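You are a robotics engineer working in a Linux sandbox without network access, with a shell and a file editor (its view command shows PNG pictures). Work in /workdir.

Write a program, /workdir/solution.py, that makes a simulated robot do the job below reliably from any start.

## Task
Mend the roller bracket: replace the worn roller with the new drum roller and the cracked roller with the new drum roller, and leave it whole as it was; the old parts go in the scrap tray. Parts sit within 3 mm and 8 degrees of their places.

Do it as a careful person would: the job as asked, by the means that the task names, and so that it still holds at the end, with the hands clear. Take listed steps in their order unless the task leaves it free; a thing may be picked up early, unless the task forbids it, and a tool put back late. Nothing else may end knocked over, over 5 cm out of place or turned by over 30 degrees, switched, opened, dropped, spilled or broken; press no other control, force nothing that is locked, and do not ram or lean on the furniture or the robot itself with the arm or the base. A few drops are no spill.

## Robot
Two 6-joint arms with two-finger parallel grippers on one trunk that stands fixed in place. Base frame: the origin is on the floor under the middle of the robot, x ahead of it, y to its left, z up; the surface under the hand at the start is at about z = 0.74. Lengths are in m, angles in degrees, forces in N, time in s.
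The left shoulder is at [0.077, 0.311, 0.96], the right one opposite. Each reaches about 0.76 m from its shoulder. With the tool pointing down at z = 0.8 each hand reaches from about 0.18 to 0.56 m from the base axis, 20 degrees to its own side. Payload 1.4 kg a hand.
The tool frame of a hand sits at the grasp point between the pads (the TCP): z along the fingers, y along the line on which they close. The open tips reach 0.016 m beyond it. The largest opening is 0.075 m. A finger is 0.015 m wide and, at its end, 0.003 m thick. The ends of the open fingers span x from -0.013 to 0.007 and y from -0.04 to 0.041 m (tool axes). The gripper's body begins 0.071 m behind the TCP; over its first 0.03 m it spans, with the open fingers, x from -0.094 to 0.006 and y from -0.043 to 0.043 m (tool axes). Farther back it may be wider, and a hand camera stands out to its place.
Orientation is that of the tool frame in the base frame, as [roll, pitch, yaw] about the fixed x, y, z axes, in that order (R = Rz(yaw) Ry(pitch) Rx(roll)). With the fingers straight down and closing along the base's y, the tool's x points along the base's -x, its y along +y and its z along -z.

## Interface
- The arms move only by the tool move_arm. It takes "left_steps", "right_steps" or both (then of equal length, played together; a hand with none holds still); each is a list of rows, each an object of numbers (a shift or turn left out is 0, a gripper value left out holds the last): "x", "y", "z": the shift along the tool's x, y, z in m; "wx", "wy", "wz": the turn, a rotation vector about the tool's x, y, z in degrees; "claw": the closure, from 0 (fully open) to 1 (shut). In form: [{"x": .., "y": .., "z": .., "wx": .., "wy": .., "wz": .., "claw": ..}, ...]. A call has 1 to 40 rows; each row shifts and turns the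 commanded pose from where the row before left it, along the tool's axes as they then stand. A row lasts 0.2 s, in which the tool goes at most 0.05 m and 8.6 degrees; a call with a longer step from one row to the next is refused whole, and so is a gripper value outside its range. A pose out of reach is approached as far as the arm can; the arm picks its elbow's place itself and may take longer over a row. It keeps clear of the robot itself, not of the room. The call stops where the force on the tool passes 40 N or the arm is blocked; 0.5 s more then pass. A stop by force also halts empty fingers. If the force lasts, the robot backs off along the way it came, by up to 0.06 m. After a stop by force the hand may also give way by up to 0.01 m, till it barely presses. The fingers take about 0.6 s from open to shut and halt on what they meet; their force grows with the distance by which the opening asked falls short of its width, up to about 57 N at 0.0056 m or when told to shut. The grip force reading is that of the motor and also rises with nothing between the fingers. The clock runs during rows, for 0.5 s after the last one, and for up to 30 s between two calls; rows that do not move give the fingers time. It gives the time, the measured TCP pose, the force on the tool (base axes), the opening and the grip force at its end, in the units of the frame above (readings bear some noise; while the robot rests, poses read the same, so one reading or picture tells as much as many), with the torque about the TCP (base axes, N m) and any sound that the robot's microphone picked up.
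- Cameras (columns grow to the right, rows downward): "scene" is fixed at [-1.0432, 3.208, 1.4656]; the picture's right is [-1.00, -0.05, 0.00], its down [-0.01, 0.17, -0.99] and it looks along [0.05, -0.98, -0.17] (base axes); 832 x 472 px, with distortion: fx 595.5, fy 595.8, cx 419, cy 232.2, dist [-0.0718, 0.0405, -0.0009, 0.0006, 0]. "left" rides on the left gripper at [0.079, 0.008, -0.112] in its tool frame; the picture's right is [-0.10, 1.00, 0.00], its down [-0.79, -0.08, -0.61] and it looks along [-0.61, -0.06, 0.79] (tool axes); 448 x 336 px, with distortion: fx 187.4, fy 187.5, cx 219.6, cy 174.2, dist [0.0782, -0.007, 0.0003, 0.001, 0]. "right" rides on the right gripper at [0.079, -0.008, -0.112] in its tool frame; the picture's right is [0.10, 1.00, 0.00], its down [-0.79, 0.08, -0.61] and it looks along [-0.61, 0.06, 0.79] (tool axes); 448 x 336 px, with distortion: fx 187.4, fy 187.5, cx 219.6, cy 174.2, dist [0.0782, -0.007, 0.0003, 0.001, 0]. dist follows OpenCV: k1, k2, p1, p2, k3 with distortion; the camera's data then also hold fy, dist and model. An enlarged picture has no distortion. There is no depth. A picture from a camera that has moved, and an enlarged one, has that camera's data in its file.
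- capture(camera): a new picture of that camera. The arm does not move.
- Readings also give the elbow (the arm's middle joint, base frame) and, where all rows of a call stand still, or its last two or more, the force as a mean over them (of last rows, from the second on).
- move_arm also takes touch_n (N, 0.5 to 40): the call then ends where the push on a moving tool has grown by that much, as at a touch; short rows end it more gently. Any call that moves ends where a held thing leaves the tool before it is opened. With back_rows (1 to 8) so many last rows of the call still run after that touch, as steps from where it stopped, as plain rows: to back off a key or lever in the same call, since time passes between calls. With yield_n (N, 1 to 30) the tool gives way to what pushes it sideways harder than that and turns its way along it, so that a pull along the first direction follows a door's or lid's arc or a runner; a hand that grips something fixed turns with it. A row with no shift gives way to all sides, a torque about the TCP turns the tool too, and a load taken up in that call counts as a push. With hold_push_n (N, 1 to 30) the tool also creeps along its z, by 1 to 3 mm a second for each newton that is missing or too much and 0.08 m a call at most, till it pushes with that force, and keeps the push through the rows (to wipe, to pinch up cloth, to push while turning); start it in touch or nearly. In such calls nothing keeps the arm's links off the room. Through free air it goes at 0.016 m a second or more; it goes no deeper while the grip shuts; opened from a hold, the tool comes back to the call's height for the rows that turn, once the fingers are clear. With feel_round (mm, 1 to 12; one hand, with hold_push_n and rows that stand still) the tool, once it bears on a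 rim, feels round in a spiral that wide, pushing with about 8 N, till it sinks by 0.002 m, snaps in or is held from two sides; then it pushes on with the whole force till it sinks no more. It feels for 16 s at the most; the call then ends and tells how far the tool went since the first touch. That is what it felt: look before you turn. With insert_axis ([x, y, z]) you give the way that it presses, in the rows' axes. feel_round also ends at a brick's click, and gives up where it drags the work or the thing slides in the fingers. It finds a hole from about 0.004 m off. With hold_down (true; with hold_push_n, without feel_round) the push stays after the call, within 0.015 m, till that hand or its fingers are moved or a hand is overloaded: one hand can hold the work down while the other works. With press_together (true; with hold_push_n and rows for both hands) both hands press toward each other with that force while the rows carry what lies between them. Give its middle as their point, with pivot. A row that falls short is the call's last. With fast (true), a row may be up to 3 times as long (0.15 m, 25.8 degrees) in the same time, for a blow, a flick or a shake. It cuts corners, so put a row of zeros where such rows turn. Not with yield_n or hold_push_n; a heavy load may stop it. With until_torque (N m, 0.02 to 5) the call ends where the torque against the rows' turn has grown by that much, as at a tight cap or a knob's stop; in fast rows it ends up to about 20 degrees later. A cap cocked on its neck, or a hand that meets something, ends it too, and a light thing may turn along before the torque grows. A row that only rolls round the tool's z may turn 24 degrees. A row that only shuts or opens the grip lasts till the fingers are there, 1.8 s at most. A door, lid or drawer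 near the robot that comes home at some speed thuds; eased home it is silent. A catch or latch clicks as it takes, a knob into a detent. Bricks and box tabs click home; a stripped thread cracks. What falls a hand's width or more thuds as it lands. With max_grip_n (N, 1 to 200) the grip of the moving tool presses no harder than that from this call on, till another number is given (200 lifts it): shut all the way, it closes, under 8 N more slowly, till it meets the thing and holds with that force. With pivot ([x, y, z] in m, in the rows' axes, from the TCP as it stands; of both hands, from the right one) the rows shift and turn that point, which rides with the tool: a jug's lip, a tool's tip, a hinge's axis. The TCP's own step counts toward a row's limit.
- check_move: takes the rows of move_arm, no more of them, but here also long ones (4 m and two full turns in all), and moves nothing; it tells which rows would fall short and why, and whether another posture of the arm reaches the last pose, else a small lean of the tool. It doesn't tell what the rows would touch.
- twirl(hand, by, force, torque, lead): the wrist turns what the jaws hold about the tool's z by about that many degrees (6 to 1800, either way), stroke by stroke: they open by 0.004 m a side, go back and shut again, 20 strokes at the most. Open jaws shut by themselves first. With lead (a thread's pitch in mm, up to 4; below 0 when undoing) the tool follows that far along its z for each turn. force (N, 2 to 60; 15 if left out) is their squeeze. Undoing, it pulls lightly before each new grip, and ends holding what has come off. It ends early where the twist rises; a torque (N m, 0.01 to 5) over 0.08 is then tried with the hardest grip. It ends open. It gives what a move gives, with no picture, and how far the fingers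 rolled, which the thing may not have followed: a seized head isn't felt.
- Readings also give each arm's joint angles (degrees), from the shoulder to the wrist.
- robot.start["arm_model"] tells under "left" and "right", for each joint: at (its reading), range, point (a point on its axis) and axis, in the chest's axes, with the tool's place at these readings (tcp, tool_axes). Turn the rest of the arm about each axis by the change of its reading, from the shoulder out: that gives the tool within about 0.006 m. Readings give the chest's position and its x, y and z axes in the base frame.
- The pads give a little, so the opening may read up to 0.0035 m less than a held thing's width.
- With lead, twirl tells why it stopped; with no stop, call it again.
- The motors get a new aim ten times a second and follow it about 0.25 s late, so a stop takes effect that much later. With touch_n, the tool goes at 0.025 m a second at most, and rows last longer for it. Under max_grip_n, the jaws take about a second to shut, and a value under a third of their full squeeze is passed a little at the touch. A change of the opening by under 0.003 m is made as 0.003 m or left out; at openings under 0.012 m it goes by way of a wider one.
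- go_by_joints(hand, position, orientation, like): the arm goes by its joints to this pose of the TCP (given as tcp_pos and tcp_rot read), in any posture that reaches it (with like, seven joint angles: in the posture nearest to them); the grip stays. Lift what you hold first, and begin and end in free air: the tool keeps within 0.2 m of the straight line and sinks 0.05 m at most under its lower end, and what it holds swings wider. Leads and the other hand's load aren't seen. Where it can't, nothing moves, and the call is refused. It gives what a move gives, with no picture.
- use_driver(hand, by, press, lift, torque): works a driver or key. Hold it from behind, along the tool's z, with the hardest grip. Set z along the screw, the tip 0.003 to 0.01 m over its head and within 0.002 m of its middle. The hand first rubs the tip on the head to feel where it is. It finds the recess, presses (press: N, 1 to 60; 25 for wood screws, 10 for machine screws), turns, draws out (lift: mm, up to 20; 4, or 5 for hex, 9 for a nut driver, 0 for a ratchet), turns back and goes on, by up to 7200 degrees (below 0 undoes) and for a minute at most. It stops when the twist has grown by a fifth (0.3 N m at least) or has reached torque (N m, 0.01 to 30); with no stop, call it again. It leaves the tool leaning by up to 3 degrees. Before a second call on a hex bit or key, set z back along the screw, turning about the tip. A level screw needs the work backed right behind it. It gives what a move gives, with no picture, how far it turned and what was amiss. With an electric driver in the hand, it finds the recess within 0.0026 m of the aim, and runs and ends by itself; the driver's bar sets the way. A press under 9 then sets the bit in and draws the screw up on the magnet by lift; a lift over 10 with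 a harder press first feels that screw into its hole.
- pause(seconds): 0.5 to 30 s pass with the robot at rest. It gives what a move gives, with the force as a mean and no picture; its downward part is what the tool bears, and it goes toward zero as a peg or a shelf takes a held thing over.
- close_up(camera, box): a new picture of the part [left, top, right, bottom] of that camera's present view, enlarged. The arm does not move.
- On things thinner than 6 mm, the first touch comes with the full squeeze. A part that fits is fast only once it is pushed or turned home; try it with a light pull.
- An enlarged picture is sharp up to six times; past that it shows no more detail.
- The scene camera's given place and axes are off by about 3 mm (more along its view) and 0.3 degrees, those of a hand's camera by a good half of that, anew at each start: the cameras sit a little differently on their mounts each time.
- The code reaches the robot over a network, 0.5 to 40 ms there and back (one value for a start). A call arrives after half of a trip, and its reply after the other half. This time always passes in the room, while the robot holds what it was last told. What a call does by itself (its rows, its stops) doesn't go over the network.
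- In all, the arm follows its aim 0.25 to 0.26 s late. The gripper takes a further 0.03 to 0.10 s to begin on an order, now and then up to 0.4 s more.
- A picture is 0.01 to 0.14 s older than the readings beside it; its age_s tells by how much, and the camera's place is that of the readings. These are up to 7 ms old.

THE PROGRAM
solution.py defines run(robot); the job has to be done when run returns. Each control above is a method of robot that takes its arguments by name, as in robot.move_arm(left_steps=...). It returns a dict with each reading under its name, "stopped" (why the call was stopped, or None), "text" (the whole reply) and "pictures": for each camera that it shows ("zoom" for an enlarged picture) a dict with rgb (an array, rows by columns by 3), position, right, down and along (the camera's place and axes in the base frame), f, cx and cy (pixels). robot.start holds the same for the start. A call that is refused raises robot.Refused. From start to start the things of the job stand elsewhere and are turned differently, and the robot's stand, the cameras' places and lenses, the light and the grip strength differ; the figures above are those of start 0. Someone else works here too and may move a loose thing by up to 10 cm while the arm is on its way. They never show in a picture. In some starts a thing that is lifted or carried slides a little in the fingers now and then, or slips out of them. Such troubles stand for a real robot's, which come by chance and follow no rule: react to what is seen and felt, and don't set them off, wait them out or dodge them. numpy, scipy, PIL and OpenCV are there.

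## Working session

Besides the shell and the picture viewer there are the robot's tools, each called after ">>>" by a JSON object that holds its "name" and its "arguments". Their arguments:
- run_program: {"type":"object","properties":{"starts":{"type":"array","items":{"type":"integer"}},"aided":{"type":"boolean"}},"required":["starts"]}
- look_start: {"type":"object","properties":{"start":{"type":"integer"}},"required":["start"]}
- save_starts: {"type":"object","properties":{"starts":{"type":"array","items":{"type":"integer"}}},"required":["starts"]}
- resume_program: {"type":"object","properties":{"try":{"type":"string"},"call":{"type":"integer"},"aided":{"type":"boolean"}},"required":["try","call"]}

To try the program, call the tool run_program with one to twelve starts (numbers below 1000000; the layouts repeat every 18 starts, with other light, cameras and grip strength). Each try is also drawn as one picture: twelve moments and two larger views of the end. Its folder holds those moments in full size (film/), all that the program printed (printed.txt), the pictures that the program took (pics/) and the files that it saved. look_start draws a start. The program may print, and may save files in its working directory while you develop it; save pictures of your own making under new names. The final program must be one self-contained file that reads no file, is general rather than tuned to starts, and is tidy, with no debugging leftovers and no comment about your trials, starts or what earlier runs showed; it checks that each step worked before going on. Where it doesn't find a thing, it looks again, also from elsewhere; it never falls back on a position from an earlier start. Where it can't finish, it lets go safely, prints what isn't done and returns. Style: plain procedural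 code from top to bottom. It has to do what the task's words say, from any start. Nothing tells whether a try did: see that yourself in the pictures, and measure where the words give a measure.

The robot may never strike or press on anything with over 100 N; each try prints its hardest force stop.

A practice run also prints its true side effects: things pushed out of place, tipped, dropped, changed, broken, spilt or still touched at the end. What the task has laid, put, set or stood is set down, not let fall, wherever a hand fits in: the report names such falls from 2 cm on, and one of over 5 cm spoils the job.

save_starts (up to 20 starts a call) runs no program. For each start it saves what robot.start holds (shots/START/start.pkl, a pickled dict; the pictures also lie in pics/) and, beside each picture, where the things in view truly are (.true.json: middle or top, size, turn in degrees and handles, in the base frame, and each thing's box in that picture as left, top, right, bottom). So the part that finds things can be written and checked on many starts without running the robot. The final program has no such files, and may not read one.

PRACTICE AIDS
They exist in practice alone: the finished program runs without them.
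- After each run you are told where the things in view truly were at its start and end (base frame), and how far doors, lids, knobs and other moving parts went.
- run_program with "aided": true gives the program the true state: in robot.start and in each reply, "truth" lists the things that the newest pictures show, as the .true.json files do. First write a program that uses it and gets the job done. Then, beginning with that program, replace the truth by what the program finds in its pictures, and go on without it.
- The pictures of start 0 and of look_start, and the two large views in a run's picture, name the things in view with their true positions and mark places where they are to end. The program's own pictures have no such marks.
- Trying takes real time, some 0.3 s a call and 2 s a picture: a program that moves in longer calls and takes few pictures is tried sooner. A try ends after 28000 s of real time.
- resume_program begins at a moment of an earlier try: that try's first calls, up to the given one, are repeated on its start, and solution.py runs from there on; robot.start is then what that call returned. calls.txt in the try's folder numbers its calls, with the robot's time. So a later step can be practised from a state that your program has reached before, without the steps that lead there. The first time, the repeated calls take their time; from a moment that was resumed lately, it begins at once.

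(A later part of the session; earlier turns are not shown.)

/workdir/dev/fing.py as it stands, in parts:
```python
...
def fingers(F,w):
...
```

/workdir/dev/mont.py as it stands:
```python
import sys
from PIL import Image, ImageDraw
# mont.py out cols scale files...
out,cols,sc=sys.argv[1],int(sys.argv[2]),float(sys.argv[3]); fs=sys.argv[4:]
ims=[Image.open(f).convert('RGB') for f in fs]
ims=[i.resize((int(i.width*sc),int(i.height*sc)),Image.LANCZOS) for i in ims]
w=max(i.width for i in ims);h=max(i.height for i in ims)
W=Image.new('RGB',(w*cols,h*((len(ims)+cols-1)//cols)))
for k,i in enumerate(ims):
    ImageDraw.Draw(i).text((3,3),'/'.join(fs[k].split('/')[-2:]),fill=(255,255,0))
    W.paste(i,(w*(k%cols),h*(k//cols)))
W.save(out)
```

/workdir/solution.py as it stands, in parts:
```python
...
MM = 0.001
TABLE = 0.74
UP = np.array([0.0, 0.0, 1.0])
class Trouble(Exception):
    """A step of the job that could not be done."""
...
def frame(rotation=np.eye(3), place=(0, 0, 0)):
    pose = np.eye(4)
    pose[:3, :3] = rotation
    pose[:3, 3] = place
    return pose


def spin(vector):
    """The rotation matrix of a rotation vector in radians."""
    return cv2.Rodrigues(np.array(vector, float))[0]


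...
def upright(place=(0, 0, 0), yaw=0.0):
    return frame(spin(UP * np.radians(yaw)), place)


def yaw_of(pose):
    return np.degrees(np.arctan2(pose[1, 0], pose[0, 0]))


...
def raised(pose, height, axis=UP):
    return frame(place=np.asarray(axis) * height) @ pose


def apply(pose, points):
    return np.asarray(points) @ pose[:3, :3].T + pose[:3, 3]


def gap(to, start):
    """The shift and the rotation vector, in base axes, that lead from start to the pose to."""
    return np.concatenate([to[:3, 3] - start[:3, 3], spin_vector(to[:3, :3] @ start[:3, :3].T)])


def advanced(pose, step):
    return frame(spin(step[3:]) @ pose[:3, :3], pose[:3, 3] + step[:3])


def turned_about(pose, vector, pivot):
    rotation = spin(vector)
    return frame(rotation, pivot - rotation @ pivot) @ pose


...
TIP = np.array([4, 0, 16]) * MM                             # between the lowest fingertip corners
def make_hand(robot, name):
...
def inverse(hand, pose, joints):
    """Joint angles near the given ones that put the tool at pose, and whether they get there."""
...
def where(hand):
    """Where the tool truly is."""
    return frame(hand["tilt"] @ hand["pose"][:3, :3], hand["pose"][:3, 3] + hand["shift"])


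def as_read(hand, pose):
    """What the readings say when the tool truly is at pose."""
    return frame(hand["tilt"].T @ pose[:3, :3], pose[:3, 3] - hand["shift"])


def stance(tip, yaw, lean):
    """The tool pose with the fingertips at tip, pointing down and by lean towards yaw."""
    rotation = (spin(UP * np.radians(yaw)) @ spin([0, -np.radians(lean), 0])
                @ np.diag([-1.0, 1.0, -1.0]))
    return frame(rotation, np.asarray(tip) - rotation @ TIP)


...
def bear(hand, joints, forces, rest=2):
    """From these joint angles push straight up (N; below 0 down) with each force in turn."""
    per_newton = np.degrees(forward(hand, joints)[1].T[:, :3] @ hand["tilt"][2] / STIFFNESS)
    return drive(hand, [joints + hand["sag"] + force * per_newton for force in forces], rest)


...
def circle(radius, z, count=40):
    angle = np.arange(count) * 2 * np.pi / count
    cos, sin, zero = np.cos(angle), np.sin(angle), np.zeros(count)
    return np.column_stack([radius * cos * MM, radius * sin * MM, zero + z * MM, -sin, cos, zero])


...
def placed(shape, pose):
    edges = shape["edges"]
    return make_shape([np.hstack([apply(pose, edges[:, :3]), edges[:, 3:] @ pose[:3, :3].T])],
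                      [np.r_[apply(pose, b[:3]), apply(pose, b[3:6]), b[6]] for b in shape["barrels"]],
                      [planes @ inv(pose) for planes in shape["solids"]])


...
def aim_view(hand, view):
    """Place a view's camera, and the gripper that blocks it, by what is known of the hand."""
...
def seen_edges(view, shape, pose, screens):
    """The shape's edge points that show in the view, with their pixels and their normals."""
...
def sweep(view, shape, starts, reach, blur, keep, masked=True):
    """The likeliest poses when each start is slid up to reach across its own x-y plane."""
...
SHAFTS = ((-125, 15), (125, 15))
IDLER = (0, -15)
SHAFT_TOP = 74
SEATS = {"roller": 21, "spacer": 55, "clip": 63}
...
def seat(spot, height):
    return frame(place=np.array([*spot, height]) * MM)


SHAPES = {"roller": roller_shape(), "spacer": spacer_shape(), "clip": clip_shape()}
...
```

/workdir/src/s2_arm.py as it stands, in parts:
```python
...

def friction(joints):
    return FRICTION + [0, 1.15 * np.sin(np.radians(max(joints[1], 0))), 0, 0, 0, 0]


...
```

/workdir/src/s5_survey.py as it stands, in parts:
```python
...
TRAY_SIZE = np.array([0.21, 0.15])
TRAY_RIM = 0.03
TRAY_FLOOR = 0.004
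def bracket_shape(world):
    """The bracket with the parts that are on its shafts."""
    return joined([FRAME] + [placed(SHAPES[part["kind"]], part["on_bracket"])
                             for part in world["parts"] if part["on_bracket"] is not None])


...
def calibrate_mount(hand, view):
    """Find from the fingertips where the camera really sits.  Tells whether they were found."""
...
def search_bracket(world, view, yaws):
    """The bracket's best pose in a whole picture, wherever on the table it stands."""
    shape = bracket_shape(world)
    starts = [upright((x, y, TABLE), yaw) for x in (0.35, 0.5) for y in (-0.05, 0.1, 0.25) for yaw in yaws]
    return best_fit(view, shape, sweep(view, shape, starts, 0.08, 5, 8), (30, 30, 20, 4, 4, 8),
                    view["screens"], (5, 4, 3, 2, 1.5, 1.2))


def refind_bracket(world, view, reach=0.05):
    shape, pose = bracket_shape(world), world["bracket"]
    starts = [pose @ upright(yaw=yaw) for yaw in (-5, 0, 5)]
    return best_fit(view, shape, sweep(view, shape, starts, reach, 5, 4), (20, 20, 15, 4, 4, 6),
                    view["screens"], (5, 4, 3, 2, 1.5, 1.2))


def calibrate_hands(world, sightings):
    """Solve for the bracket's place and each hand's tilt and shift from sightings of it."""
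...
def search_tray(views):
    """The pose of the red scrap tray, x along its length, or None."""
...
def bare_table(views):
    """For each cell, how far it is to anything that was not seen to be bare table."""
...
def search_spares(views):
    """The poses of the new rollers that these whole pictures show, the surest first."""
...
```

View /tmp/m1.png

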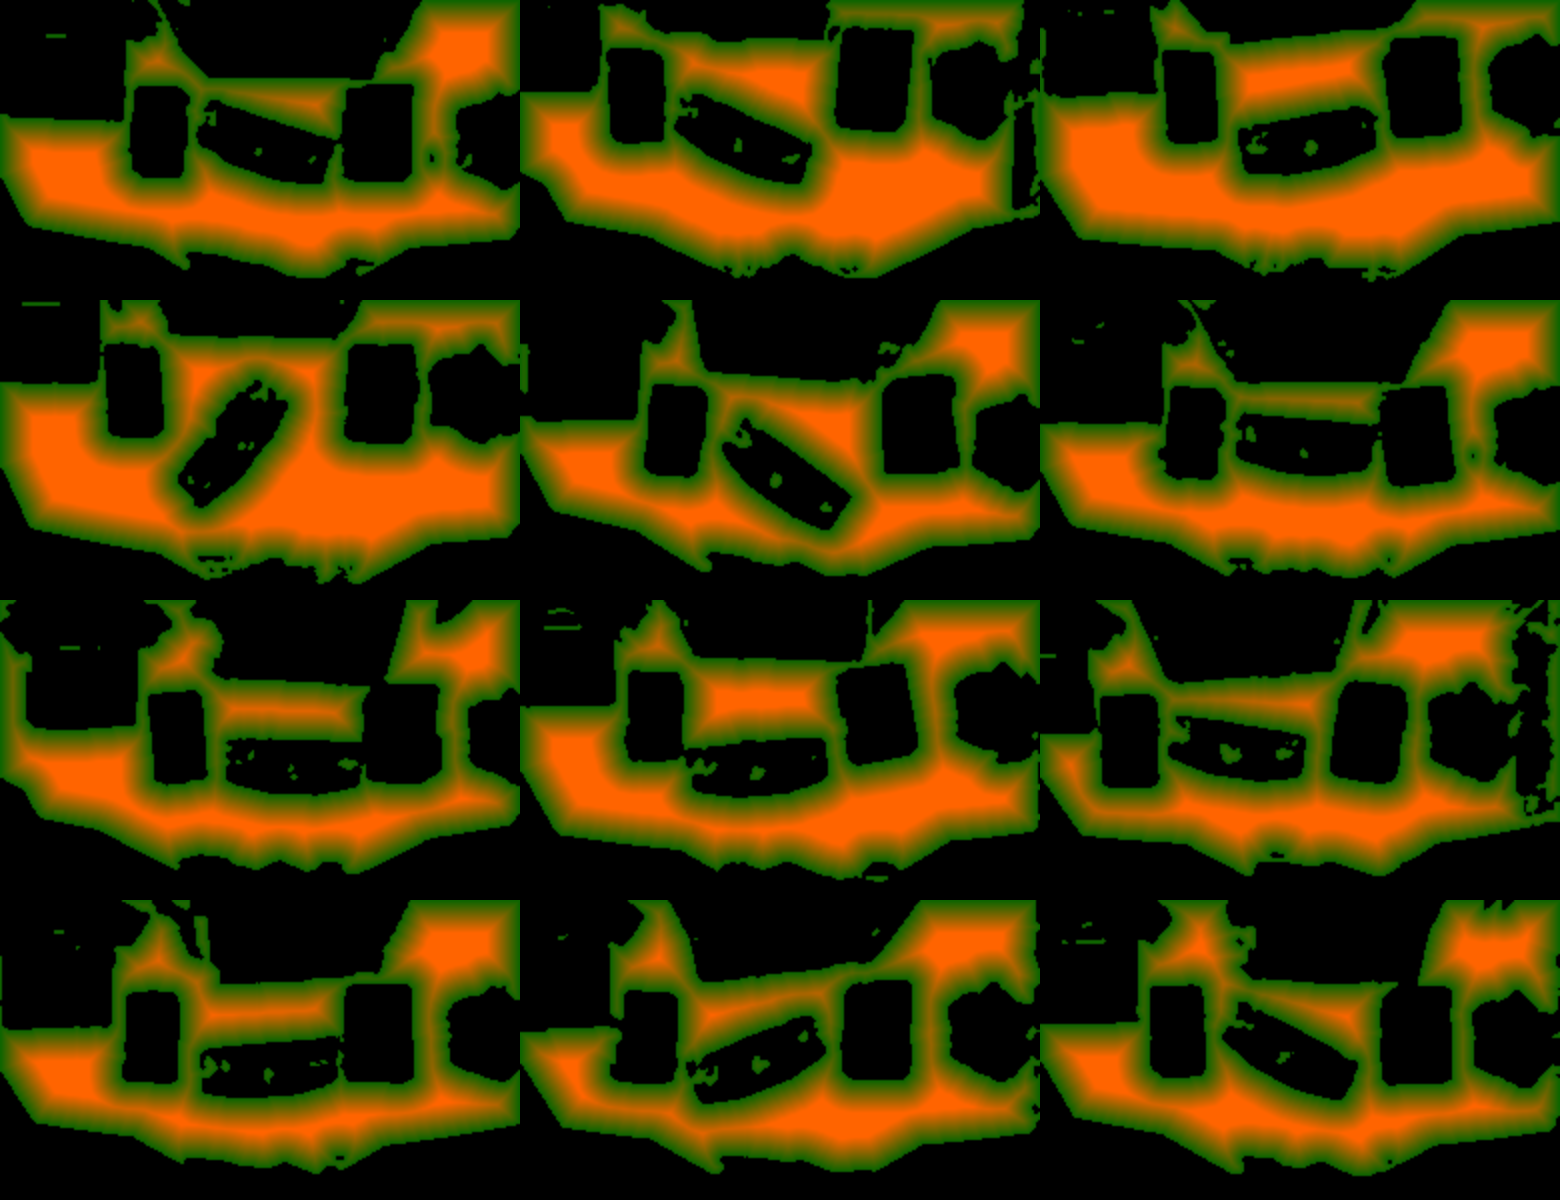

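```bash
cd /workdir/src
cat >> s5_survey.py <<'E'
def survey(world):
    """Look over the table with both hands and fill the world with what stands on it."""
    hands = world["hands"]
    views = {name: [] for name in hands}
    for hand in hands.values():
        park(world, hand)
    for name, hand in hands.items():
        side, mounted = hand["side"], False
        for x, y, z, yaw, lean in ((0.33, 0.3, 0.98, 0, 0), (0.46, 0.3, 1.0, 0, 14),
                                   (0.35, 0.12, 1.02, -10, 11), (0.33, 0.08, 0.97, -20, 0)):
            glide(hand, [stance((x, side * y, z), side * yaw, lean)], 0.04, 8)
            mounted = mounted or calibrate_mount(hand, take_view(hand, where(hand)[:3, 3], 0.055))
            views[name].append(take_view(hand))
        park(world, hand)
    every = [(hands[name], aim_view(hands[name], view)) for name in hands for view in views[name]]

    pose, score = max((search_bracket(world, views[name][2], range(-154, -20, 8)) for name in hands),
                      key=lambda entry: entry[1])
    for _, view in every:
        if score < 0.42:
            pose, score = search_bracket(world, view, range(0, 360, 8))
    if score < 0.42:
        raise Trouble("the bracket was not found")
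    world["bracket"] = upright((*pose[:2, 3], TABLE), yaw_of(pose))
    sightings = []
    for hand, view in every:
        pose, score = refind_bracket(world, view)
        if score > 0.38 and len(seen_edges(view, bracket_shape(world), pose, view["screens"])[0]) > 400:
            sightings.append((hand, view, pose))
    calibrate_hands(world, sightings)

    every = [aim_view(hand, view) for hand, view in every]
    world["bare"] = bare_table(every)
    world["tray"] = search_tray(views["right"])
    for pose in search_spares(views["left"])[:2]:
        world["parts"].append(make_part("new roller", upright((*pose[:2, 3], TABLE + TRAY_FLOOR))))


E
cat > s6_plan.py <<'E'
# ------------------------------------------------------------------------------------ planning

# By kind, in mm: radius, height, width in the jaws, opening to come in with, and where the lowest
# fingertip corners go: above the part's underside and short of its axis.
SIZES = {"roller": dict(radius=29, height=34, width=58, opening=75, above=9, short=5),
         "spacer": dict(radius=12.3, height=7, width=24.6, opening=44, above=1, short=3.5),
         "clip": dict(radius=17, height=9, width=26.5, opening=46, above=2, short=3.5)}
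LEANS = (15, 20, 25, 30, 35, 40)


def make_part(name, pose=None, shaft=None):
    kind = name.split()[-1]
    part = dict(name=name, kind=kind, pose=pose, shaft=shaft, on_bracket=None, known={})
    part.update({key: value * MM for key, value in SIZES[kind].items()})
    if shaft is not None:
        part["on_bracket"] = seat(SHAFTS[shaft], SEATS[kind])
    return part


def pose_of(world, part):
    return part["pose"] if part["on_bracket"] is None else world["bracket"] @ part["on_bracket"]


def loose_parts(world):
    return [part for part in world["parts"] if part["on_bracket"] is None and part["pose"] is not None]


def obstacles(world, spare=None):
    """What stands on the table as upright posts (x, y, radius, top), but for those at spare."""
    posts = []
    if world["bracket"] is not None:
        own = [(x, 61, 4, 22) for x in range(-170, 171, 17)] + [(x, 5, 55, 5) for x in range(-120, 121, 40)]
        own += [(*IDLER, 25, 50), (*IDLER, 17, SHAFT_TOP)] + [(*spot, 6, SHAFT_TOP) for spot in SHAFTS]
        posts += [(*apply(world["bracket"], (x * MM, y * MM, 0))[:2], radius * MM, TABLE + top * MM)
                  for x, y, radius, top in own]
    if world["tray"] is not None:
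        for along in np.linspace(-0.5, 0.5, 11):
            for spot in ((along, 0.5), (along, -0.5), (0.5, along), (-0.5, along)):
                posts.append((*apply(world["tray"], (*(TRAY_SIZE * spot), 0))[:2], 0.003, TABLE + TRAY_RIM))
    for part in world["parts"]:
        pose = pose_of(world, part)
        if pose is not None:
            posts.append((*pose[:2, 3], part["radius"], pose[2, 3] + part["height"]))
    posts = np.reshape(posts, (-1, 4))
    return posts if spare is None else posts[norm(posts[:, :2] - spare[:2], axis=1) > 0.004]


def hand_balls(pose, width):
    """The hand as balls (x, y, z, radius): the fingers first, then body, wrist and camera."""
    half = width / MM / 2
    balls = [(x, side * (half + y), z, radius) for side in (1, -1)
             for x, y, z, radius in ((-1, 1, 10, 6), (-8, 3, -4, 13), (-16, 6, -26, 21), (-26, 10, -52, 28))]
    balls += [(-20, 0, -92, 42), (-62, 0, -92, 42), (-44, 0, -150, 42), (-44, 0, -205, 45),
              (35, 0, -118, 26), (86, 0, -121, 32)]
    balls = np.array(balls) * MM
    return np.column_stack([apply(pose, balls[:, :3]), balls[:, 3]])


def clearance(balls, posts):
    """The least gap between the balls and the posts."""
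    aside = norm(balls[:, None, :2] - posts[:, :2], axis=2) - posts[:, 2]
    above = balls[:, None, 2] - posts[:, 3]
    return np.min(np.hypot(np.maximum(aside, 0), np.maximum(above, 0)) - balls[:, 3:], initial=1)


def strain(hand, pose, width, posts, rise=0.06):
    """How awkward it is for the hand to work at pose and to rise from it: infinite if it can't."""
    reach = pose[:2, 3] - hand["points"][0, :2]
    joints = np.array([-np.degrees(np.arctan2(reach[1], reach[0])), 35, 95, 35, 90, 0])
    cost = 0.0
    for height in (0, rise):
        joints, reached = inverse(hand, as_read(hand, raised(pose, height)), joints)
        margin = np.minimum(joints - hand["range"][:, 0], hand["range"][:, 1] - joints).min()
        if not reached or margin < 5:
            return np.inf
        cost = max(cost, (max(0, 55 - joints[2]) / 14) ** 2 + (max(0, 15 - margin) / 6) ** 2)
    balls = hand_balls(pose, width)
    room = min(clearance(balls, posts), (balls[:, 0] - balls[:, 3]).min() - 0.13)
    if room < 0.002:
        return np.inf
    return cost + (max(0, 0.022 - room) / 0.007) ** 2 + ((joints[4] - 90) / 14) ** 2 + (joints[5] / 70) ** 2


def grip_on(part, heading, lean):
    """The tool's pose in the part's frame.  A clip is taken by one corner and the side opposite."""
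    aside = 0.0038 * (1 if round(heading) % 120 == 0 else -1) if part["kind"] == "clip" else 0
    return stance(apply(upright(yaw=heading), (-part["short"], aside, part["above"])), heading, lean)


def best_way(world, hand, part, ways):
    """Of these ways (the part's pose, the grip on it) the least awkward, after its strain."""
    best = (np.inf, None, None)
    for pose, grip in ways:
        tool = pose @ grip
        reach = tool[:2, 3] - hand["points"][0, :2]
        if -tool[:2, 0] @ reach > 0.35 * norm(reach):
            cost = strain(hand, tool, part["opening"], obstacles(world, pose[:3, 3]))
            if cost < best[0]:
                best = (cost, pose, grip)
    return best


def best_grip(world, hand, part, pose, lean):
    step = 60 if part["kind"] == "clip" else 10
    return best_way(world, hand, part, [(pose, grip_on(part, heading, lean)) for heading in range(0, 360, step)])


def best_setting(world, hand, part, grip, target, keyed=False):
    """The best turn for a part in this grip at target; keyed, a clip keeps the target's turn."""
    step = 120 if keyed and part["kind"] == "clip" else 10
    return best_way(world, hand, part, [(target @ upright(yaw=yaw), grip) for yaw in range(0, 360, step)])


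def plan_grip(world, hand, part, target=None, keyed=False):
    """The strain and the grip that serve best for taking the part and setting it at target."""
    pose = pose_of(world, part)
    step = 60 if part["kind"] == "clip" else 360
    best = (np.inf, None)
    for lean in LEANS:
        for heading in range(0, 360, step):
            if part["kind"] == "clip":
                cost, _, grip = best_way(world, hand, part, [(pose, grip_on(part, heading, lean))])
            else:
                cost, _, grip = best_grip(world, hand, part, pose, lean)
            cost += ((lean - 20) / 9) ** 2
            if cost < best[0] and target is not None:
                cost += best_setting(world, hand, part, grip, target, keyed)[0]
            if cost < best[0]:
                best = (cost, grip)
    return best


def travel(world, hand, goal):
    """Go to goal by way of the lowest level at which the hand and its load clear everything."""
    start, posts = where(hand), obstacles(world)
    ends = [start, goal]
    level = min(start[2, 3], goal[2, 3])
    for _ in range(20):
        ends = [raised(pose, max(0, level - pose[2, 3])) for pose in (start, goal)]
        room = 1
        for share in np.linspace(0, 1, 16)[1:-1]:
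            pose = advanced(ends[0], gap(ends[1], ends[0]) * share)
            balls = hand_balls(pose, hand["width"])
            if hand["held"] is not None:
                part = hand["held"]
                balls = np.vstack([balls, [*apply(pose @ inv(part["grip"]), UP * part["height"] / 2),
                                           1.1 * part["radius"]]])
            room = min(room, clearance(balls, posts))
        if room > 0.014:
            break
        level += 0.01
    way = [pose for pose, end in zip(ends, (start, goal)) if pose[2, 3] > end[2, 3] + 0.001]
    if not glide(hand, way + [goal]):
        raise Trouble(f"the {hand['name']} arm met something on its way")


def park(world, hand):
    travel(world, hand, stance((0.28, hand["side"] * 0.47, 0.97), hand["side"] * 25, 10))


E
cat > s7_handle.py <<'E'
# ------------------------------------------------------------------------------------ looking

def adopt(hand, pose, height, level):
    """Take a fitted pose of something that stands upright at this height: its lean and its rise
    are errors of the hand's readings.  Gives the thing's pose."""
    if level:
        turn = np.cross(pose[:3, 2], UP)
        pose = turned_about(pose, turn, where(hand)[:3, 3])
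        hand["tilt"] = spin(turn) @ hand["tilt"]
    hand["shift"] = hand["shift"] + UP * (height - pose[2, 3])
    return upright((*pose[:2, 3], height), yaw_of(pose))


def screens_in(world, hand, view, part=None):
    """The solids in the view that may hide the part (or, with no part, the bracket)."""
    screens = list(view["screens"])
    others = [(other, other["pose"]) for other in loose_parts(world) if other is not part]
    if hand["held"] is not None and hand["held"] is not part:
        others.append((hand["held"], view["tool"] @ inv(hand["held"]["grip"])))
    for other, pose in others:
        screens += placed(SHAPES[other["kind"]], pose)["solids"]
    return screens


def see_bracket(world, hand, view, reach):
    """Bring the bracket's pose and the hand's tilt up to date.  Tells whether it was seen."""
    shape, prior = bracket_shape(world), world["bracket"]
    screens = screens_in(world, hand, view)
    starts = [prior] + sweep(view, shape, [prior], reach, 7, 3)
    pose, score = best_fit(view, shape, starts, (8, 8, 6, 1.5, 1.5, 3), screens, (6, 4, 3, 2, 1.5, 1.2))
    if score < 0.36:
        return False
    world["bracket"] = adopt(hand, pose, TABLE, True)
    aim_view(hand, view)
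    return True


def see_loose(world, hand, part, view, reach):
    """Bring a loose part's pose up to date.  Tells whether it was seen."""
    shape, prior = SHAPES[part["kind"]], part["pose"]
    big = part["kind"] == "roller"
    turns = (-12, 0, 12) if part["kind"] == "clip" else (0,)
    starts = [prior] + sweep(view, shape, [prior @ upright(yaw=yaw) for yaw in turns], reach, 7, 3)
    leeway = (8, 8, 6, 1.2, 1.2, 0.1) if big else (6, 6, 2.5, 0.5, 0.5, 12 if len(turns) > 1 else 0.1)
    pose, score = best_fit(view, shape, starts, leeway, screens_in(world, hand, view, part), (6, 4, 3, 2, 1.5, 1.2))
    if score < 0.42:
        return False
    part["pose"] = adopt(hand, pose, prior[2, 3], big)
    return True


def see_held(world, hand, view):
    """Bring up to date how the part sits in the fingers.  Tells whether it was seen there."""
    part = hand["held"]
    shape, tool = SHAPES[part["kind"]], view["tool"]
    prior = tool @ inv(part["grip"])
    ahead = np.cross(tool[:3, 1], prior[:3, 2])
    own = frame(np.column_stack([ahead, np.cross(prior[:3, 2], ahead), prior[:3, 2]]), prior[:3, 3])
    starts = [own @ frame(place=(x * MM, 0, z * MM)) for x, z in ((0, 0), (3, 0), (-3, 0), (0, -3), (0, 3))]
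    shape = placed(shape, inv(own) @ prior)
    pose, score = best_fit(view, shape, starts, (3, 1, 2, 1, 4, 3 if part["kind"] == "clip" else 0.1),
                           view["screens"], (5, 3, 2, 1.5, 1.2))
    if score < 0.42:
        return False
    part["grip"] = inv(pose @ inv(own) @ prior) @ tool
    return True


def look(world, hand, part, reach):
    """Look closely at a part where it is believed to be."""
    pose = pose_of(world, part)
    if part["on_bracket"] is not None:
        centre = np.array([*pose[:2, 3], TABLE + 0.035])
        return see_bracket(world, hand, take_view(hand, centre, 0.075), reach)
    view = take_view(hand, apply(pose, UP * part["height"] / 2), part["radius"] + reach + 0.008)
    return see_loose(world, hand, part, view, reach)


# ------------------------------------------------------------------------------------ handling

def grasp(world, hand, part, grip):
    """Close the fingers on a part.  Tells whether they hold it."""
    top = max(part["height"], TABLE + SHAFT_TOP * MM - pose_of(world, part)[2, 3]
              if part["on_bracket"] is not None else 0)
    over = top - part["above"]
    jaws(hand, part["opening"])
    travel(world, hand, raised(pose_of(world, part) @ grip, over + 0.035))
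    if not look(world, hand, part, 0.03):
        return False
    glide(hand, [raised(pose_of(world, part) @ grip, over + rise) for rise in (0.02, 0.008)], 0.008)
    if not look(world, hand, part, 0.008):
        return False
    settle(hand, raised(pose_of(world, part) @ grip, over + 0.008), (0.0015, 0.003))
    glide(hand, [raised(pose_of(world, part) @ grip, 0.0005)], 0.004, free=False)
    look(world, hand, part, 0.005)
    settle(hand, pose_of(world, part) @ grip, (0.0013, 0.0008))
    part["grip"] = inv(pose_of(world, part)) @ where(hand)
    jaws(hand, 0)
    return abs(hand["width"] - part["width"] + 0.001) < 0.0035


E
cat > /workdir/dev/debug.py <<'E'
import pickle,time
np.set_printoptions(suppress=True,precision=1,linewidth=200)
DBG=dict(n=0,truth=None,calls=0,t0=time.time())
def overlay(v,items,screens,sc=1.5):
    im=cv2.resize(v['rgb'],None,fx=sc,fy=sc,interpolation=cv2.INTER_CUBIC)
    im=(255*(im/255.)**0.8).astype(np.uint8)
    for (sh,T),col in zip(items,[(0,255,0),(255,0,255)]):
        _,uv,n=seen_edges(v,sh,T,screens)
        for u in uv: cv2.circle(im,tuple(np.round(((u+0.5)*sc-0.5)*8).astype(int)),6,col,-1,cv2.LINE_AA,3)
    return im
def slim(v): return {k:x for k,x in v.items() if k not in('tone','tensor','maps','im')}
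_take_view=take_view
def take_view(hand,*a,**k):
    v=_take_view(hand,*a,**k); DBG['n']+=1; v['n']=DBG['n']; return v
_best_fit=best_fit
def best_fit(view,shape,starts,leeway,screens,*a):
    pose,score=_best_fit(view,shape,starts,leeway,screens,*a)
    who=sys._getframe(1).f_code.co_name
    if pose is not None and who.startswith(('see_','search_part')):
        e=gap(pose,starts[0]); k=len(seen_edges(view,shape,pose,screens)[0])
        print(f"    v{view['n']} {who} {score:.2f}/{k} d={e[:3]*1000} r={np.degrees(e[3:])}")
        cv2.imwrite(f"v{view['n']:03d}_{who[4:]}.jpg",overlay(view,[(shape,pose)],screens)[...,::-1])
        pickle.dump(dict(view=slim(view),shape=shape,starts=starts,pose=pose,leeway=leeway,screens=screens,truth=DBG['truth']),open(f"v{view['n']:03d}_{who[4:]}.pkl",'wb'))
    return pose,score
import sys
_read=read
def read(hand,reply):
    _read(hand,reply); DBG['calls']+=1
    odd=[l for l in reply['text'].split('\n') if l and not l.startswith(('left','right','chest','time'))]
    if odd and DBG['calls']>2: print('    !!',hand['name'],[o[:150] for o in odd],reply['stopped'])
_glide=glide
def glide(hand,goals,*a,**k):
    ok=_glide(hand,goals,*a,**k); e=gap(where(hand),goals[-1])
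    print(f"  {hand['name'][0]} glide t={hand['reply']['time']} {apply(goals[-1],TIP)*1000} e={e[:3]*1000} r={np.degrees(norm(e[3:])):.1f} F={np.array(hand['reply'][hand['name']+'_wrist_force'])}")
    return ok
_settle=settle
def settle(hand,goal,within,point=TIP,**k):
    n=DBG['calls']; e0=apply(where(hand),point)-apply(goal,point); ok=_settle(hand,goal,within,point,**k)
    print(f"  {hand['name'][0]} settle {DBG['calls']-n} {e0*1000} -> {(apply(where(hand),point)-apply(goal,point))*1000} r={np.degrees(gap(where(hand),goal)[3:])} {ok}")
    return ok
_jaws=jaws
def jaws(hand,opening,*a,**k):
    p=where(hand); _jaws(hand,opening,*a,**k); print(f"  {hand['name'][0]} jaws {opening*1000:.0f} -> {hand['width']*1000:.1f} f={hand['reply'][hand['name']+'_gripper_force']} moved={gap(where(hand),p)[:3]*1000}")
def snap(hand,name,centre=None,radius=None):
    v=take_view(hand,centre,radius); cv2.imwrite(name+'.png',v['rgb'][...,::-1]); pickle.dump(slim(v),open(name+'.pkl','wb')); return v
def truth(hand,*names):
    r=hand['robot'].capture(camera=hand['name'])
    for t in r.get('truth',[]):
        if any(n in t['name'] for n in names): print('   T',t['name'],t.get('centre'),t.get('yaw'),t.get('tilt'))
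E
cat > /workdir/dev/x1.py <<'E'
def make_world(robot):
    W=dict(hands={n:make_hand(robot,n) for n in('left','right')},bracket=None,tray=None,bare=None)
    W['parts']=[make_part(n,shaft=s) for s in(0,1) for n in('clip','spacer','old roller')]
    return W
def run(robot):
    W=make_world(robot); survey(W); L=W['hands']['left']; R=W['hands']['right']
    print('surveyed',DBG['calls'])
    clip=W['parts'][0]
    c,grip=plan_grip(W,L,clip); print(c)
    print(grasp(W,L,clip,grip))
    ctr=pose_of(W,clip)[:3,3]
    snap(L,'a0',ctr,0.05)
    q=L['joints'].copy(); p=where(L); last=0
    for F in(5,8,11,14,17,20,24,28,32):
        bear(L,q,np.linspace(last,F,3)[1:]); last=F
        e=gap(where(L),p); print(F,e[:3]*1000,np.degrees(e[3:]),L['reply']['left_mean force'],L['width'])
        snap(L,f'a{F}',ctr-UP*0.02,0.09); truth(L,'bracket')
        if e[2]>0.02: break
    truth(L,'clip')
    for x,y in((0.26,0.3),(0.28,0.3),(0.3,0.3),(0.32,0.3),(0.24,0.15),(0.27,0.15),(0.3,0.15),(0.22,0.0),(0.25,0),(0.28,0),(0.25,-0.1),(0.25,0.45),(0.28,0.45)):
        T=stance((x,-y,0.742),np.degrees(np.arctan2(0.3-y,x-0.06)),20); A=R['aim']; rows=[]
        for B in(raised(T,0.1),T):
            own=gap(B,A).reshape(2,3)@A[:3,:3]; rows.append(dict(zip(("x","y","z","wx","wy","wz"),map(float,[*own[0],*np.degrees(own[1])])))); A=B
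        b=hand_balls(T,0.05); print(x,y,round((b[:,0]-b[:,3]).min(),3),robot.check_move(right_steps=rows)['text'][:150])
E
cat > /workdir/dev/mk.sh <<'E'
#!/bin/bash
cd /workdir; cat src/s[1-9]*.py dev/debug.py "$@" > solution.py; python3 -m py_compile solution.py
E
chmod +x ../dev/mk.sh; ../dev/mk.sh dev/x1.py
```

```text
(no output)
```

>>> {"name": "run_program", "arguments": {"starts": [0], "aided": true}}

```text
start 0: the program crashed; ended at 0 s after 0 calls; force stops 0; side effects: none; picture: runs/012_start0/film.png
truly, at the start (base frame, m): roller bracket middle [0.467, 0.048, 0.777], turned -107.0 degrees; drum roller middle [0.448, 0.305, 0.761], turned -90.0 degrees; brass spacer middle [0.518, 0.163, 0.798], turned -107.0 degrees; idler pulley middle [0.453, 0.052, 0.778], turned -107.0 degrees; brass spacer middle [0.453, 0.052, 0.798], turned -107.0 degrees; drum roller middle [0.542, 0.305, 0.761], turned -90.0 degrees; brass spacer middle [0.445, -0.076, 0.798], turned -107.0 degrees; roller clip middle [0.521, 0.162, 0.807], turned -107.0 degrees; roller clip middle [0.456, 0.051, 0.807], turned -107.0 degrees; roller clip middle [0.448, -0.077, 0.807], turned -107.0 degrees; worn roller middle [0.518, 0.163, 0.778], turned -107.0 degrees; cracked roller middle [0.445, -0.076, 0.778], turned -107.0 degrees; scrap top [0.5, -0.235, 0.744], turned -89.0 degrees; scrap tray middle [0.5, -0.235, 0.755], turned -89.0 degrees; spares tray middle [0.495, 0.305, 0.746], turned -90.0 degrees; folded blue t-shirt middle [0.384, 0.479, 0.613], turned -89.0 degrees
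truly, at the end (base frame, m): roller bracket middle [0.467, 0.048, 0.777], turned -107.0 degrees; drum roller middle [0.448, 0.305, 0.761], turned -90.0 degrees; brass spacer middle [0.518, 0.163, 0.798], turned -107.0 degrees; idler pulley middle [0.453, 0.052, 0.778], turned -107.0 degrees; brass spacer middle [0.453, 0.052, 0.798], turned -107.0 degrees; drum roller middle [0.542, 0.305, 0.761], turned -90.0 degrees; brass spacer middle [0.445, -0.076, 0.798], turned -107.0 degrees; roller clip middle [0.521, 0.162, 0.807], turned -107.0 degrees; roller clip middle [0.456, 0.051, 0.807], turned -107.0 degrees; roller clip middle [0.448, -0.077, 0.807], turned -107.0 degrees; worn roller middle [0.518, 0.163, 0.778], turned -107.0 degrees; cracked roller middle [0.445, -0.076, 0.778], turned -107.0 degrees; scrap top [0.5, -0.235, 0.744], turned -89.0 degrees; scrap tray middle [0.5, -0.235, 0.755], turned -89.0 degrees; spares tray middle [0.495, 0.305, 0.746], turned -90.0 degrees; folded blue t-shirt middle [0.384, 0.479, 0.613], turned -89.0 degrees
Traceback (most recent call last):
  File "solution.py", line 1098, in run
    W=make_world(robot); survey(W); L=W['hands']['left']; R=W['hands']['right']
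                         ~~~~~~^^^
  File "solution.py", line 750, in survey
    park(world, hand)
    ~~~~^^^^^^^^^^^^^
  File "solution.py", line 940, in park
    travel(world, hand, stance((0.28, hand["side"] * 0.47, 0.97), hand["side"] * 25, 10))
    ~~~~~~^^^^^^^^^^^^^^^^^^^^^^^^^^^^^^^^^^^^^^^^^^^^^^^^^^^^^^^^^^^^^^^^^^^^^^^^^^^^^^^
  File "solution.py", line 917, in travel
    start, posts = where(hand), obstacles(world)
                                ~~~~~~~~~^^^^^^^
  File "solution.py", line 823, in obstacles
    pose = pose_of(world, part)
  File "solution.py", line 803, in pose_of
    return part["pose"] if part["on_bracket"] is None else world["bracket"] @ part["on_bracket"]
                                                           ~~~~~~~~~~~~~~~~~^~~~~~~~~~~~~~~~~~~~
ValueError: matmul: Input operand 0 does not have enough dimensions (has 0, gufunc core with signature (n?,k),(k,m?)->(n?,m?) requires 1)
```

```bash
cd /workdir/src
python3 - <<'E'
import re
s=open('s5_survey.py').read()
s=s.replace("park(world, hand)","glide(hand, [resting_pose(hand)], 0.04, 8)")
open('s5_survey.py','w').write(s)
s=open('s6_plan.py').read()
s=s[:s.index("def park(")]+'''def park(world, hand):
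    travel(world, hand, resting_pose(hand))


'''
open('s6_plan.py','w').write(s)
s=open('s2_arm.py').read()
s=s.replace('''def friction(joints):''','''def resting_pose(hand):
    return stance((0.28, hand["side"] * 0.47, 0.97), hand["side"] * 25, 10)


def friction(joints):''')
open('s2_arm.py','w').write(s)
E
../dev/mk.sh dev/x1.py
```

```text
(no output)
```

>>> {"name": "run_program", "arguments": {"starts": [0], "aided": true}}

```text
start 0: the program ran to its end; ended at 67 s after 82 calls; force stops 0; side effects: dr clip l is still touched; picture: runs/013_start0/film.png
truly, at the start (base frame, m): roller bracket middle [0.467, 0.048, 0.777], turned -107.0 degrees; drum roller middle [0.448, 0.305, 0.761], turned -90.0 degrees; brass spacer middle [0.518, 0.163, 0.798], turned -107.0 degrees; idler pulley middle [0.453, 0.052, 0.778], turned -107.0 degrees; brass spacer middle [0.453, 0.052, 0.798], turned -107.0 degrees; drum roller middle [0.542, 0.305, 0.761], turned -90.0 degrees; brass spacer middle [0.445, -0.076, 0.798], turned -107.0 degrees; roller clip middle [0.521, 0.162, 0.807], turned -107.0 degrees; roller clip middle [0.456, 0.051, 0.807], turned -107.0 degrees; roller clip middle [0.448, -0.077, 0.807], turned -107.0 degrees; worn roller middle [0.518, 0.163, 0.778], turned -107.0 degrees; cracked roller middle [0.445, -0.076, 0.778], turned -107.0 degrees; scrap top [0.5, -0.235, 0.744], turned -89.0 degrees; scrap tray middle [0.5, -0.235, 0.755], turned -89.0 degrees; spares tray middle [0.495, 0.305, 0.746], turned -90.0 degrees; folded blue t-shirt middle [0.384, 0.479, 0.613], turned -89.0 degrees
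truly, at the end (base frame, m): roller bracket middle [0.47, 0.044, 0.789], turned -108.0 degrees; drum roller middle [0.448, 0.305, 0.761], turned -90.0 degrees; brass spacer middle [0.522, 0.156, 0.819], turned -108.0 degrees; idler pulley middle [0.455, 0.049, 0.789], turned -108.0 degrees; brass spacer middle [0.454, 0.047, 0.81], turned -108.0 degrees; drum roller middle [0.542, 0.305, 0.761], turned -90.0 degrees; roller clip middle [0.525, 0.155, 0.828], turned -108.0 degrees; roller clip middle [0.457, 0.046, 0.819], turned -108.0 degrees; worn roller middle [0.523, 0.157, 0.799], turned -108.0 degrees; cracked roller middle [0.444, -0.079, 0.782], turned -108.0 degrees; scrap top [0.5, -0.235, 0.744], turned -89.0 degrees; spares tray middle [0.495, 0.305, 0.746], turned -90.0 degrees; roller bracket leaflet middle [0.734, -0.011, 0.873], turned -88.0 degrees; toiletry tray middle [0.405, 0.235, 0.583], turned -90.0 degrees; guest tray middle [0.405, 0.02, 0.59], turned -90.0 degrees; teal towel middle [0.493, -0.513, 0.76], its own corners [[0.414, -0.53, 0.743], [0.519, -0.437, 0.744], [0.629, -0.536, 0.743], [0.43, -0.612, 0.745]], 31% lying open
0.7] [-4.28, 1.33, -11.89] 0.0256
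   T roller bracket [0.467, 0.048, 0.777] -107.0 0
   T roller bracket leaflet [0.734, -0.011, 0.873] -88.0 0
20 [1.8 1.1 6.3] [ 0.2 -0.4 -0.6] [-0.7, 0.41, -12.31] 0.0256
   T roller bracket [0.467, 0.048, 0.777] -107.0 0
   T roller bracket leaflet [0.734, -0.011, 0.873] -88.0 0
24 [ 3.4 -0.8 13.8] [ 0.  -1.3 -1. ] [0.3, -1.01, -15.33] 0.0256
   T roller bracket [0.468, 0.046, 0.781] -107.0 1
   T roller bracket leaflet [0.734, -0.011, 0.873] -88.0 0
28 [ 4.7 -1.8 18.9] [-0.1 -1.9 -1.4] [-0.91, -1.6, -16.86] 0.0258
   T roller bracket [0.469, 0.045, 0.784] -108.0 2
   T roller bracket leaflet [0.734, -0.011, 0.873] -88.0 0
32 [ 6.3 -4.5 28.2] [-0.2 -3.  -2.1] [-0.03, -3.04, -17.71] 0.0258
   T roller bracket [0.47, 0.044, 0.789] -108.0 4
   T roller bracket leaflet [0.734, -0.011, 0.873] -88.0 0
   T roller clip [0.525, 0.155, 0.828] -108.0 3
   T roller clip [0.457, 0.046, 0.819] -108.0 4
   T roller clip [0.446, -0.082, 0.811] -108.0 4
0.26 0.3 0.104 right hand would fall short: row 1, 2 (row 1: the arm would meet the robot's body; short by 0.026 m and 3.0 degrees; no clear posture reaches the last
0.28 0.3 0.124 right hand would fall short: row 2 (row 2: the arm would meet the robot's body; short by 0.033 m and 0.0 degrees; no clear posture reaches the last po
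0.3 0.3 0.144 right hand would fall short: row 2 (row 2: the arm would meet the robot's body; short by 0.023 m and 0.0 degrees; no clear posture reaches the last po
0.32 0.3 0.164 every row is in reach
0.24 0.15 0.113 right hand would fall short: row 2 (row 2: the arm would meet the robot's body; short by 0.034 m and 0.0 degrees; no clear posture reaches the last po
0.27 0.15 0.137 right hand would fall short: row 2 (row 2: the arm would meet the robot's body; short by 0.025 m and 0.0 degrees; no clear posture reaches the last po
0.3 0.15 0.163 every row is in reach
0.22 0.0 0.13 right hand would fall short: row 2 (row 2: the arm would meet the robot's body; short by 0.069 m and 0.0 degrees; no clear posture reaches the last po
0.25 0 0.152 every row is in reach
0.28 0 0.175 every row is in reach
0.25 -0.1 0.165 every row is in reach
0.25 0.45 0.121 right hand would fall short: row 2 (row 2: the arm would meet the robot's body; short by 0.034 m and 0.0 degrees; no clear posture reaches the last po
0.28 0.45 0.146 right hand would fall short: row 2 (row 2: the arm would meet the robot's body; short by 0.024 m and 0.0 degrees; no clear posture reaches the last po
```

```bash
cd /workdir/runs/013_start0; grep -v "^   T" printed.txt | sed -n '/surveyed/,/^32/p' | cut -c1-170; python3 ../../dev/mont.py /tmp/m1.png 4 0.72 v*.jpg; python3 ../../dev/mont.py /tmp/m2.png 4 1.05 a0.png a17.png a24.png a32.png
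```

```text
surveyed 14
0.6267170177246015
  l jaws 46 -> 46.0 f=0.1 moved=[ 1.1 -0.1  0.8]
  l glide t=36.7 [521.3 159.6 849. ] e=[-3.6 -0.1 -0.8] r=0.5 F=[-7.9  2.7 -1.5]
    v11 see_bracket 0.75/328 d=[2.9 2.3 4. ] r=[-0.5 -1.4 -0.4]
  l glide t=38.5 [522.  162.7 822. ] e=[ 0.6 -2.   1.8] r=0.2 F=[ 0.7 -0.4  2.9]
    v12 see_bracket 0.74/326 d=[1.2 2.  0.6] r=[-0.1  0.1  0. ]
  l settle 2 [-0.7 -4.2  1.5] -> [ 0.5 -0.3  1.2] r=[-0.1 -0.1  0.6] True
  l glide t=42.8 [523.3 164.9 805.5] e=[ 0.6 -0.4  1.7] r=0.2 F=[-0.1 -1.1  2.8]
    v13 see_bracket 0.69/322 d=[-0.9 -0.4  0.2] r=[-0.1  0.1 -0.1]
  l settle 8 [1.2 0.  2.2] -> [ 1.2 -1.   1.7] r=[0.4 0.8 0.1] False
  l jaws 0 -> 26.0 f=56.8 moved=[-0.3  0.8 -0.8]
True
5 [-0.1 -0.3  1. ] [ 0.1 -0.1 -0.3] [-3.53, 0.92, -2.29] 0.0258
8 [ 0.3 -0.2  1.9] [ 0.1 -0.2 -0.6] [-1.47, 0.52, -2.84] 0.0256
11 [0.9 0.8 2.7] [ 0.1 -0.2 -0.6] [-0.91, 0.4, -5.24] 0.0256
14 [1.  1.  3.5] [ 0.1 -0.2 -0.6] [-3.91, 1.32, -9.73] 0.0256
17 [1.1 0.8 4.9] [ 0.1 -0.3 -0.7] [-4.28, 1.33, -11.89] 0.0256
20 [1.8 1.1 6.3] [ 0.2 -0.4 -0.6] [-0.7, 0.41, -12.31] 0.0256
24 [ 3.4 -0.8 13.8] [ 0.  -1.3 -1. ] [0.3, -1.01, -15.33] 0.0256
28 [ 4.7 -1.8 18.9] [-0.1 -1.9 -1.4] [-0.91, -1.6, -16.86] 0.0258
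32 [ 6.3 -4.5 28.2] [-0.2 -3.  -2.1] [-0.03, -3.04, -17.71] 0.0258
```

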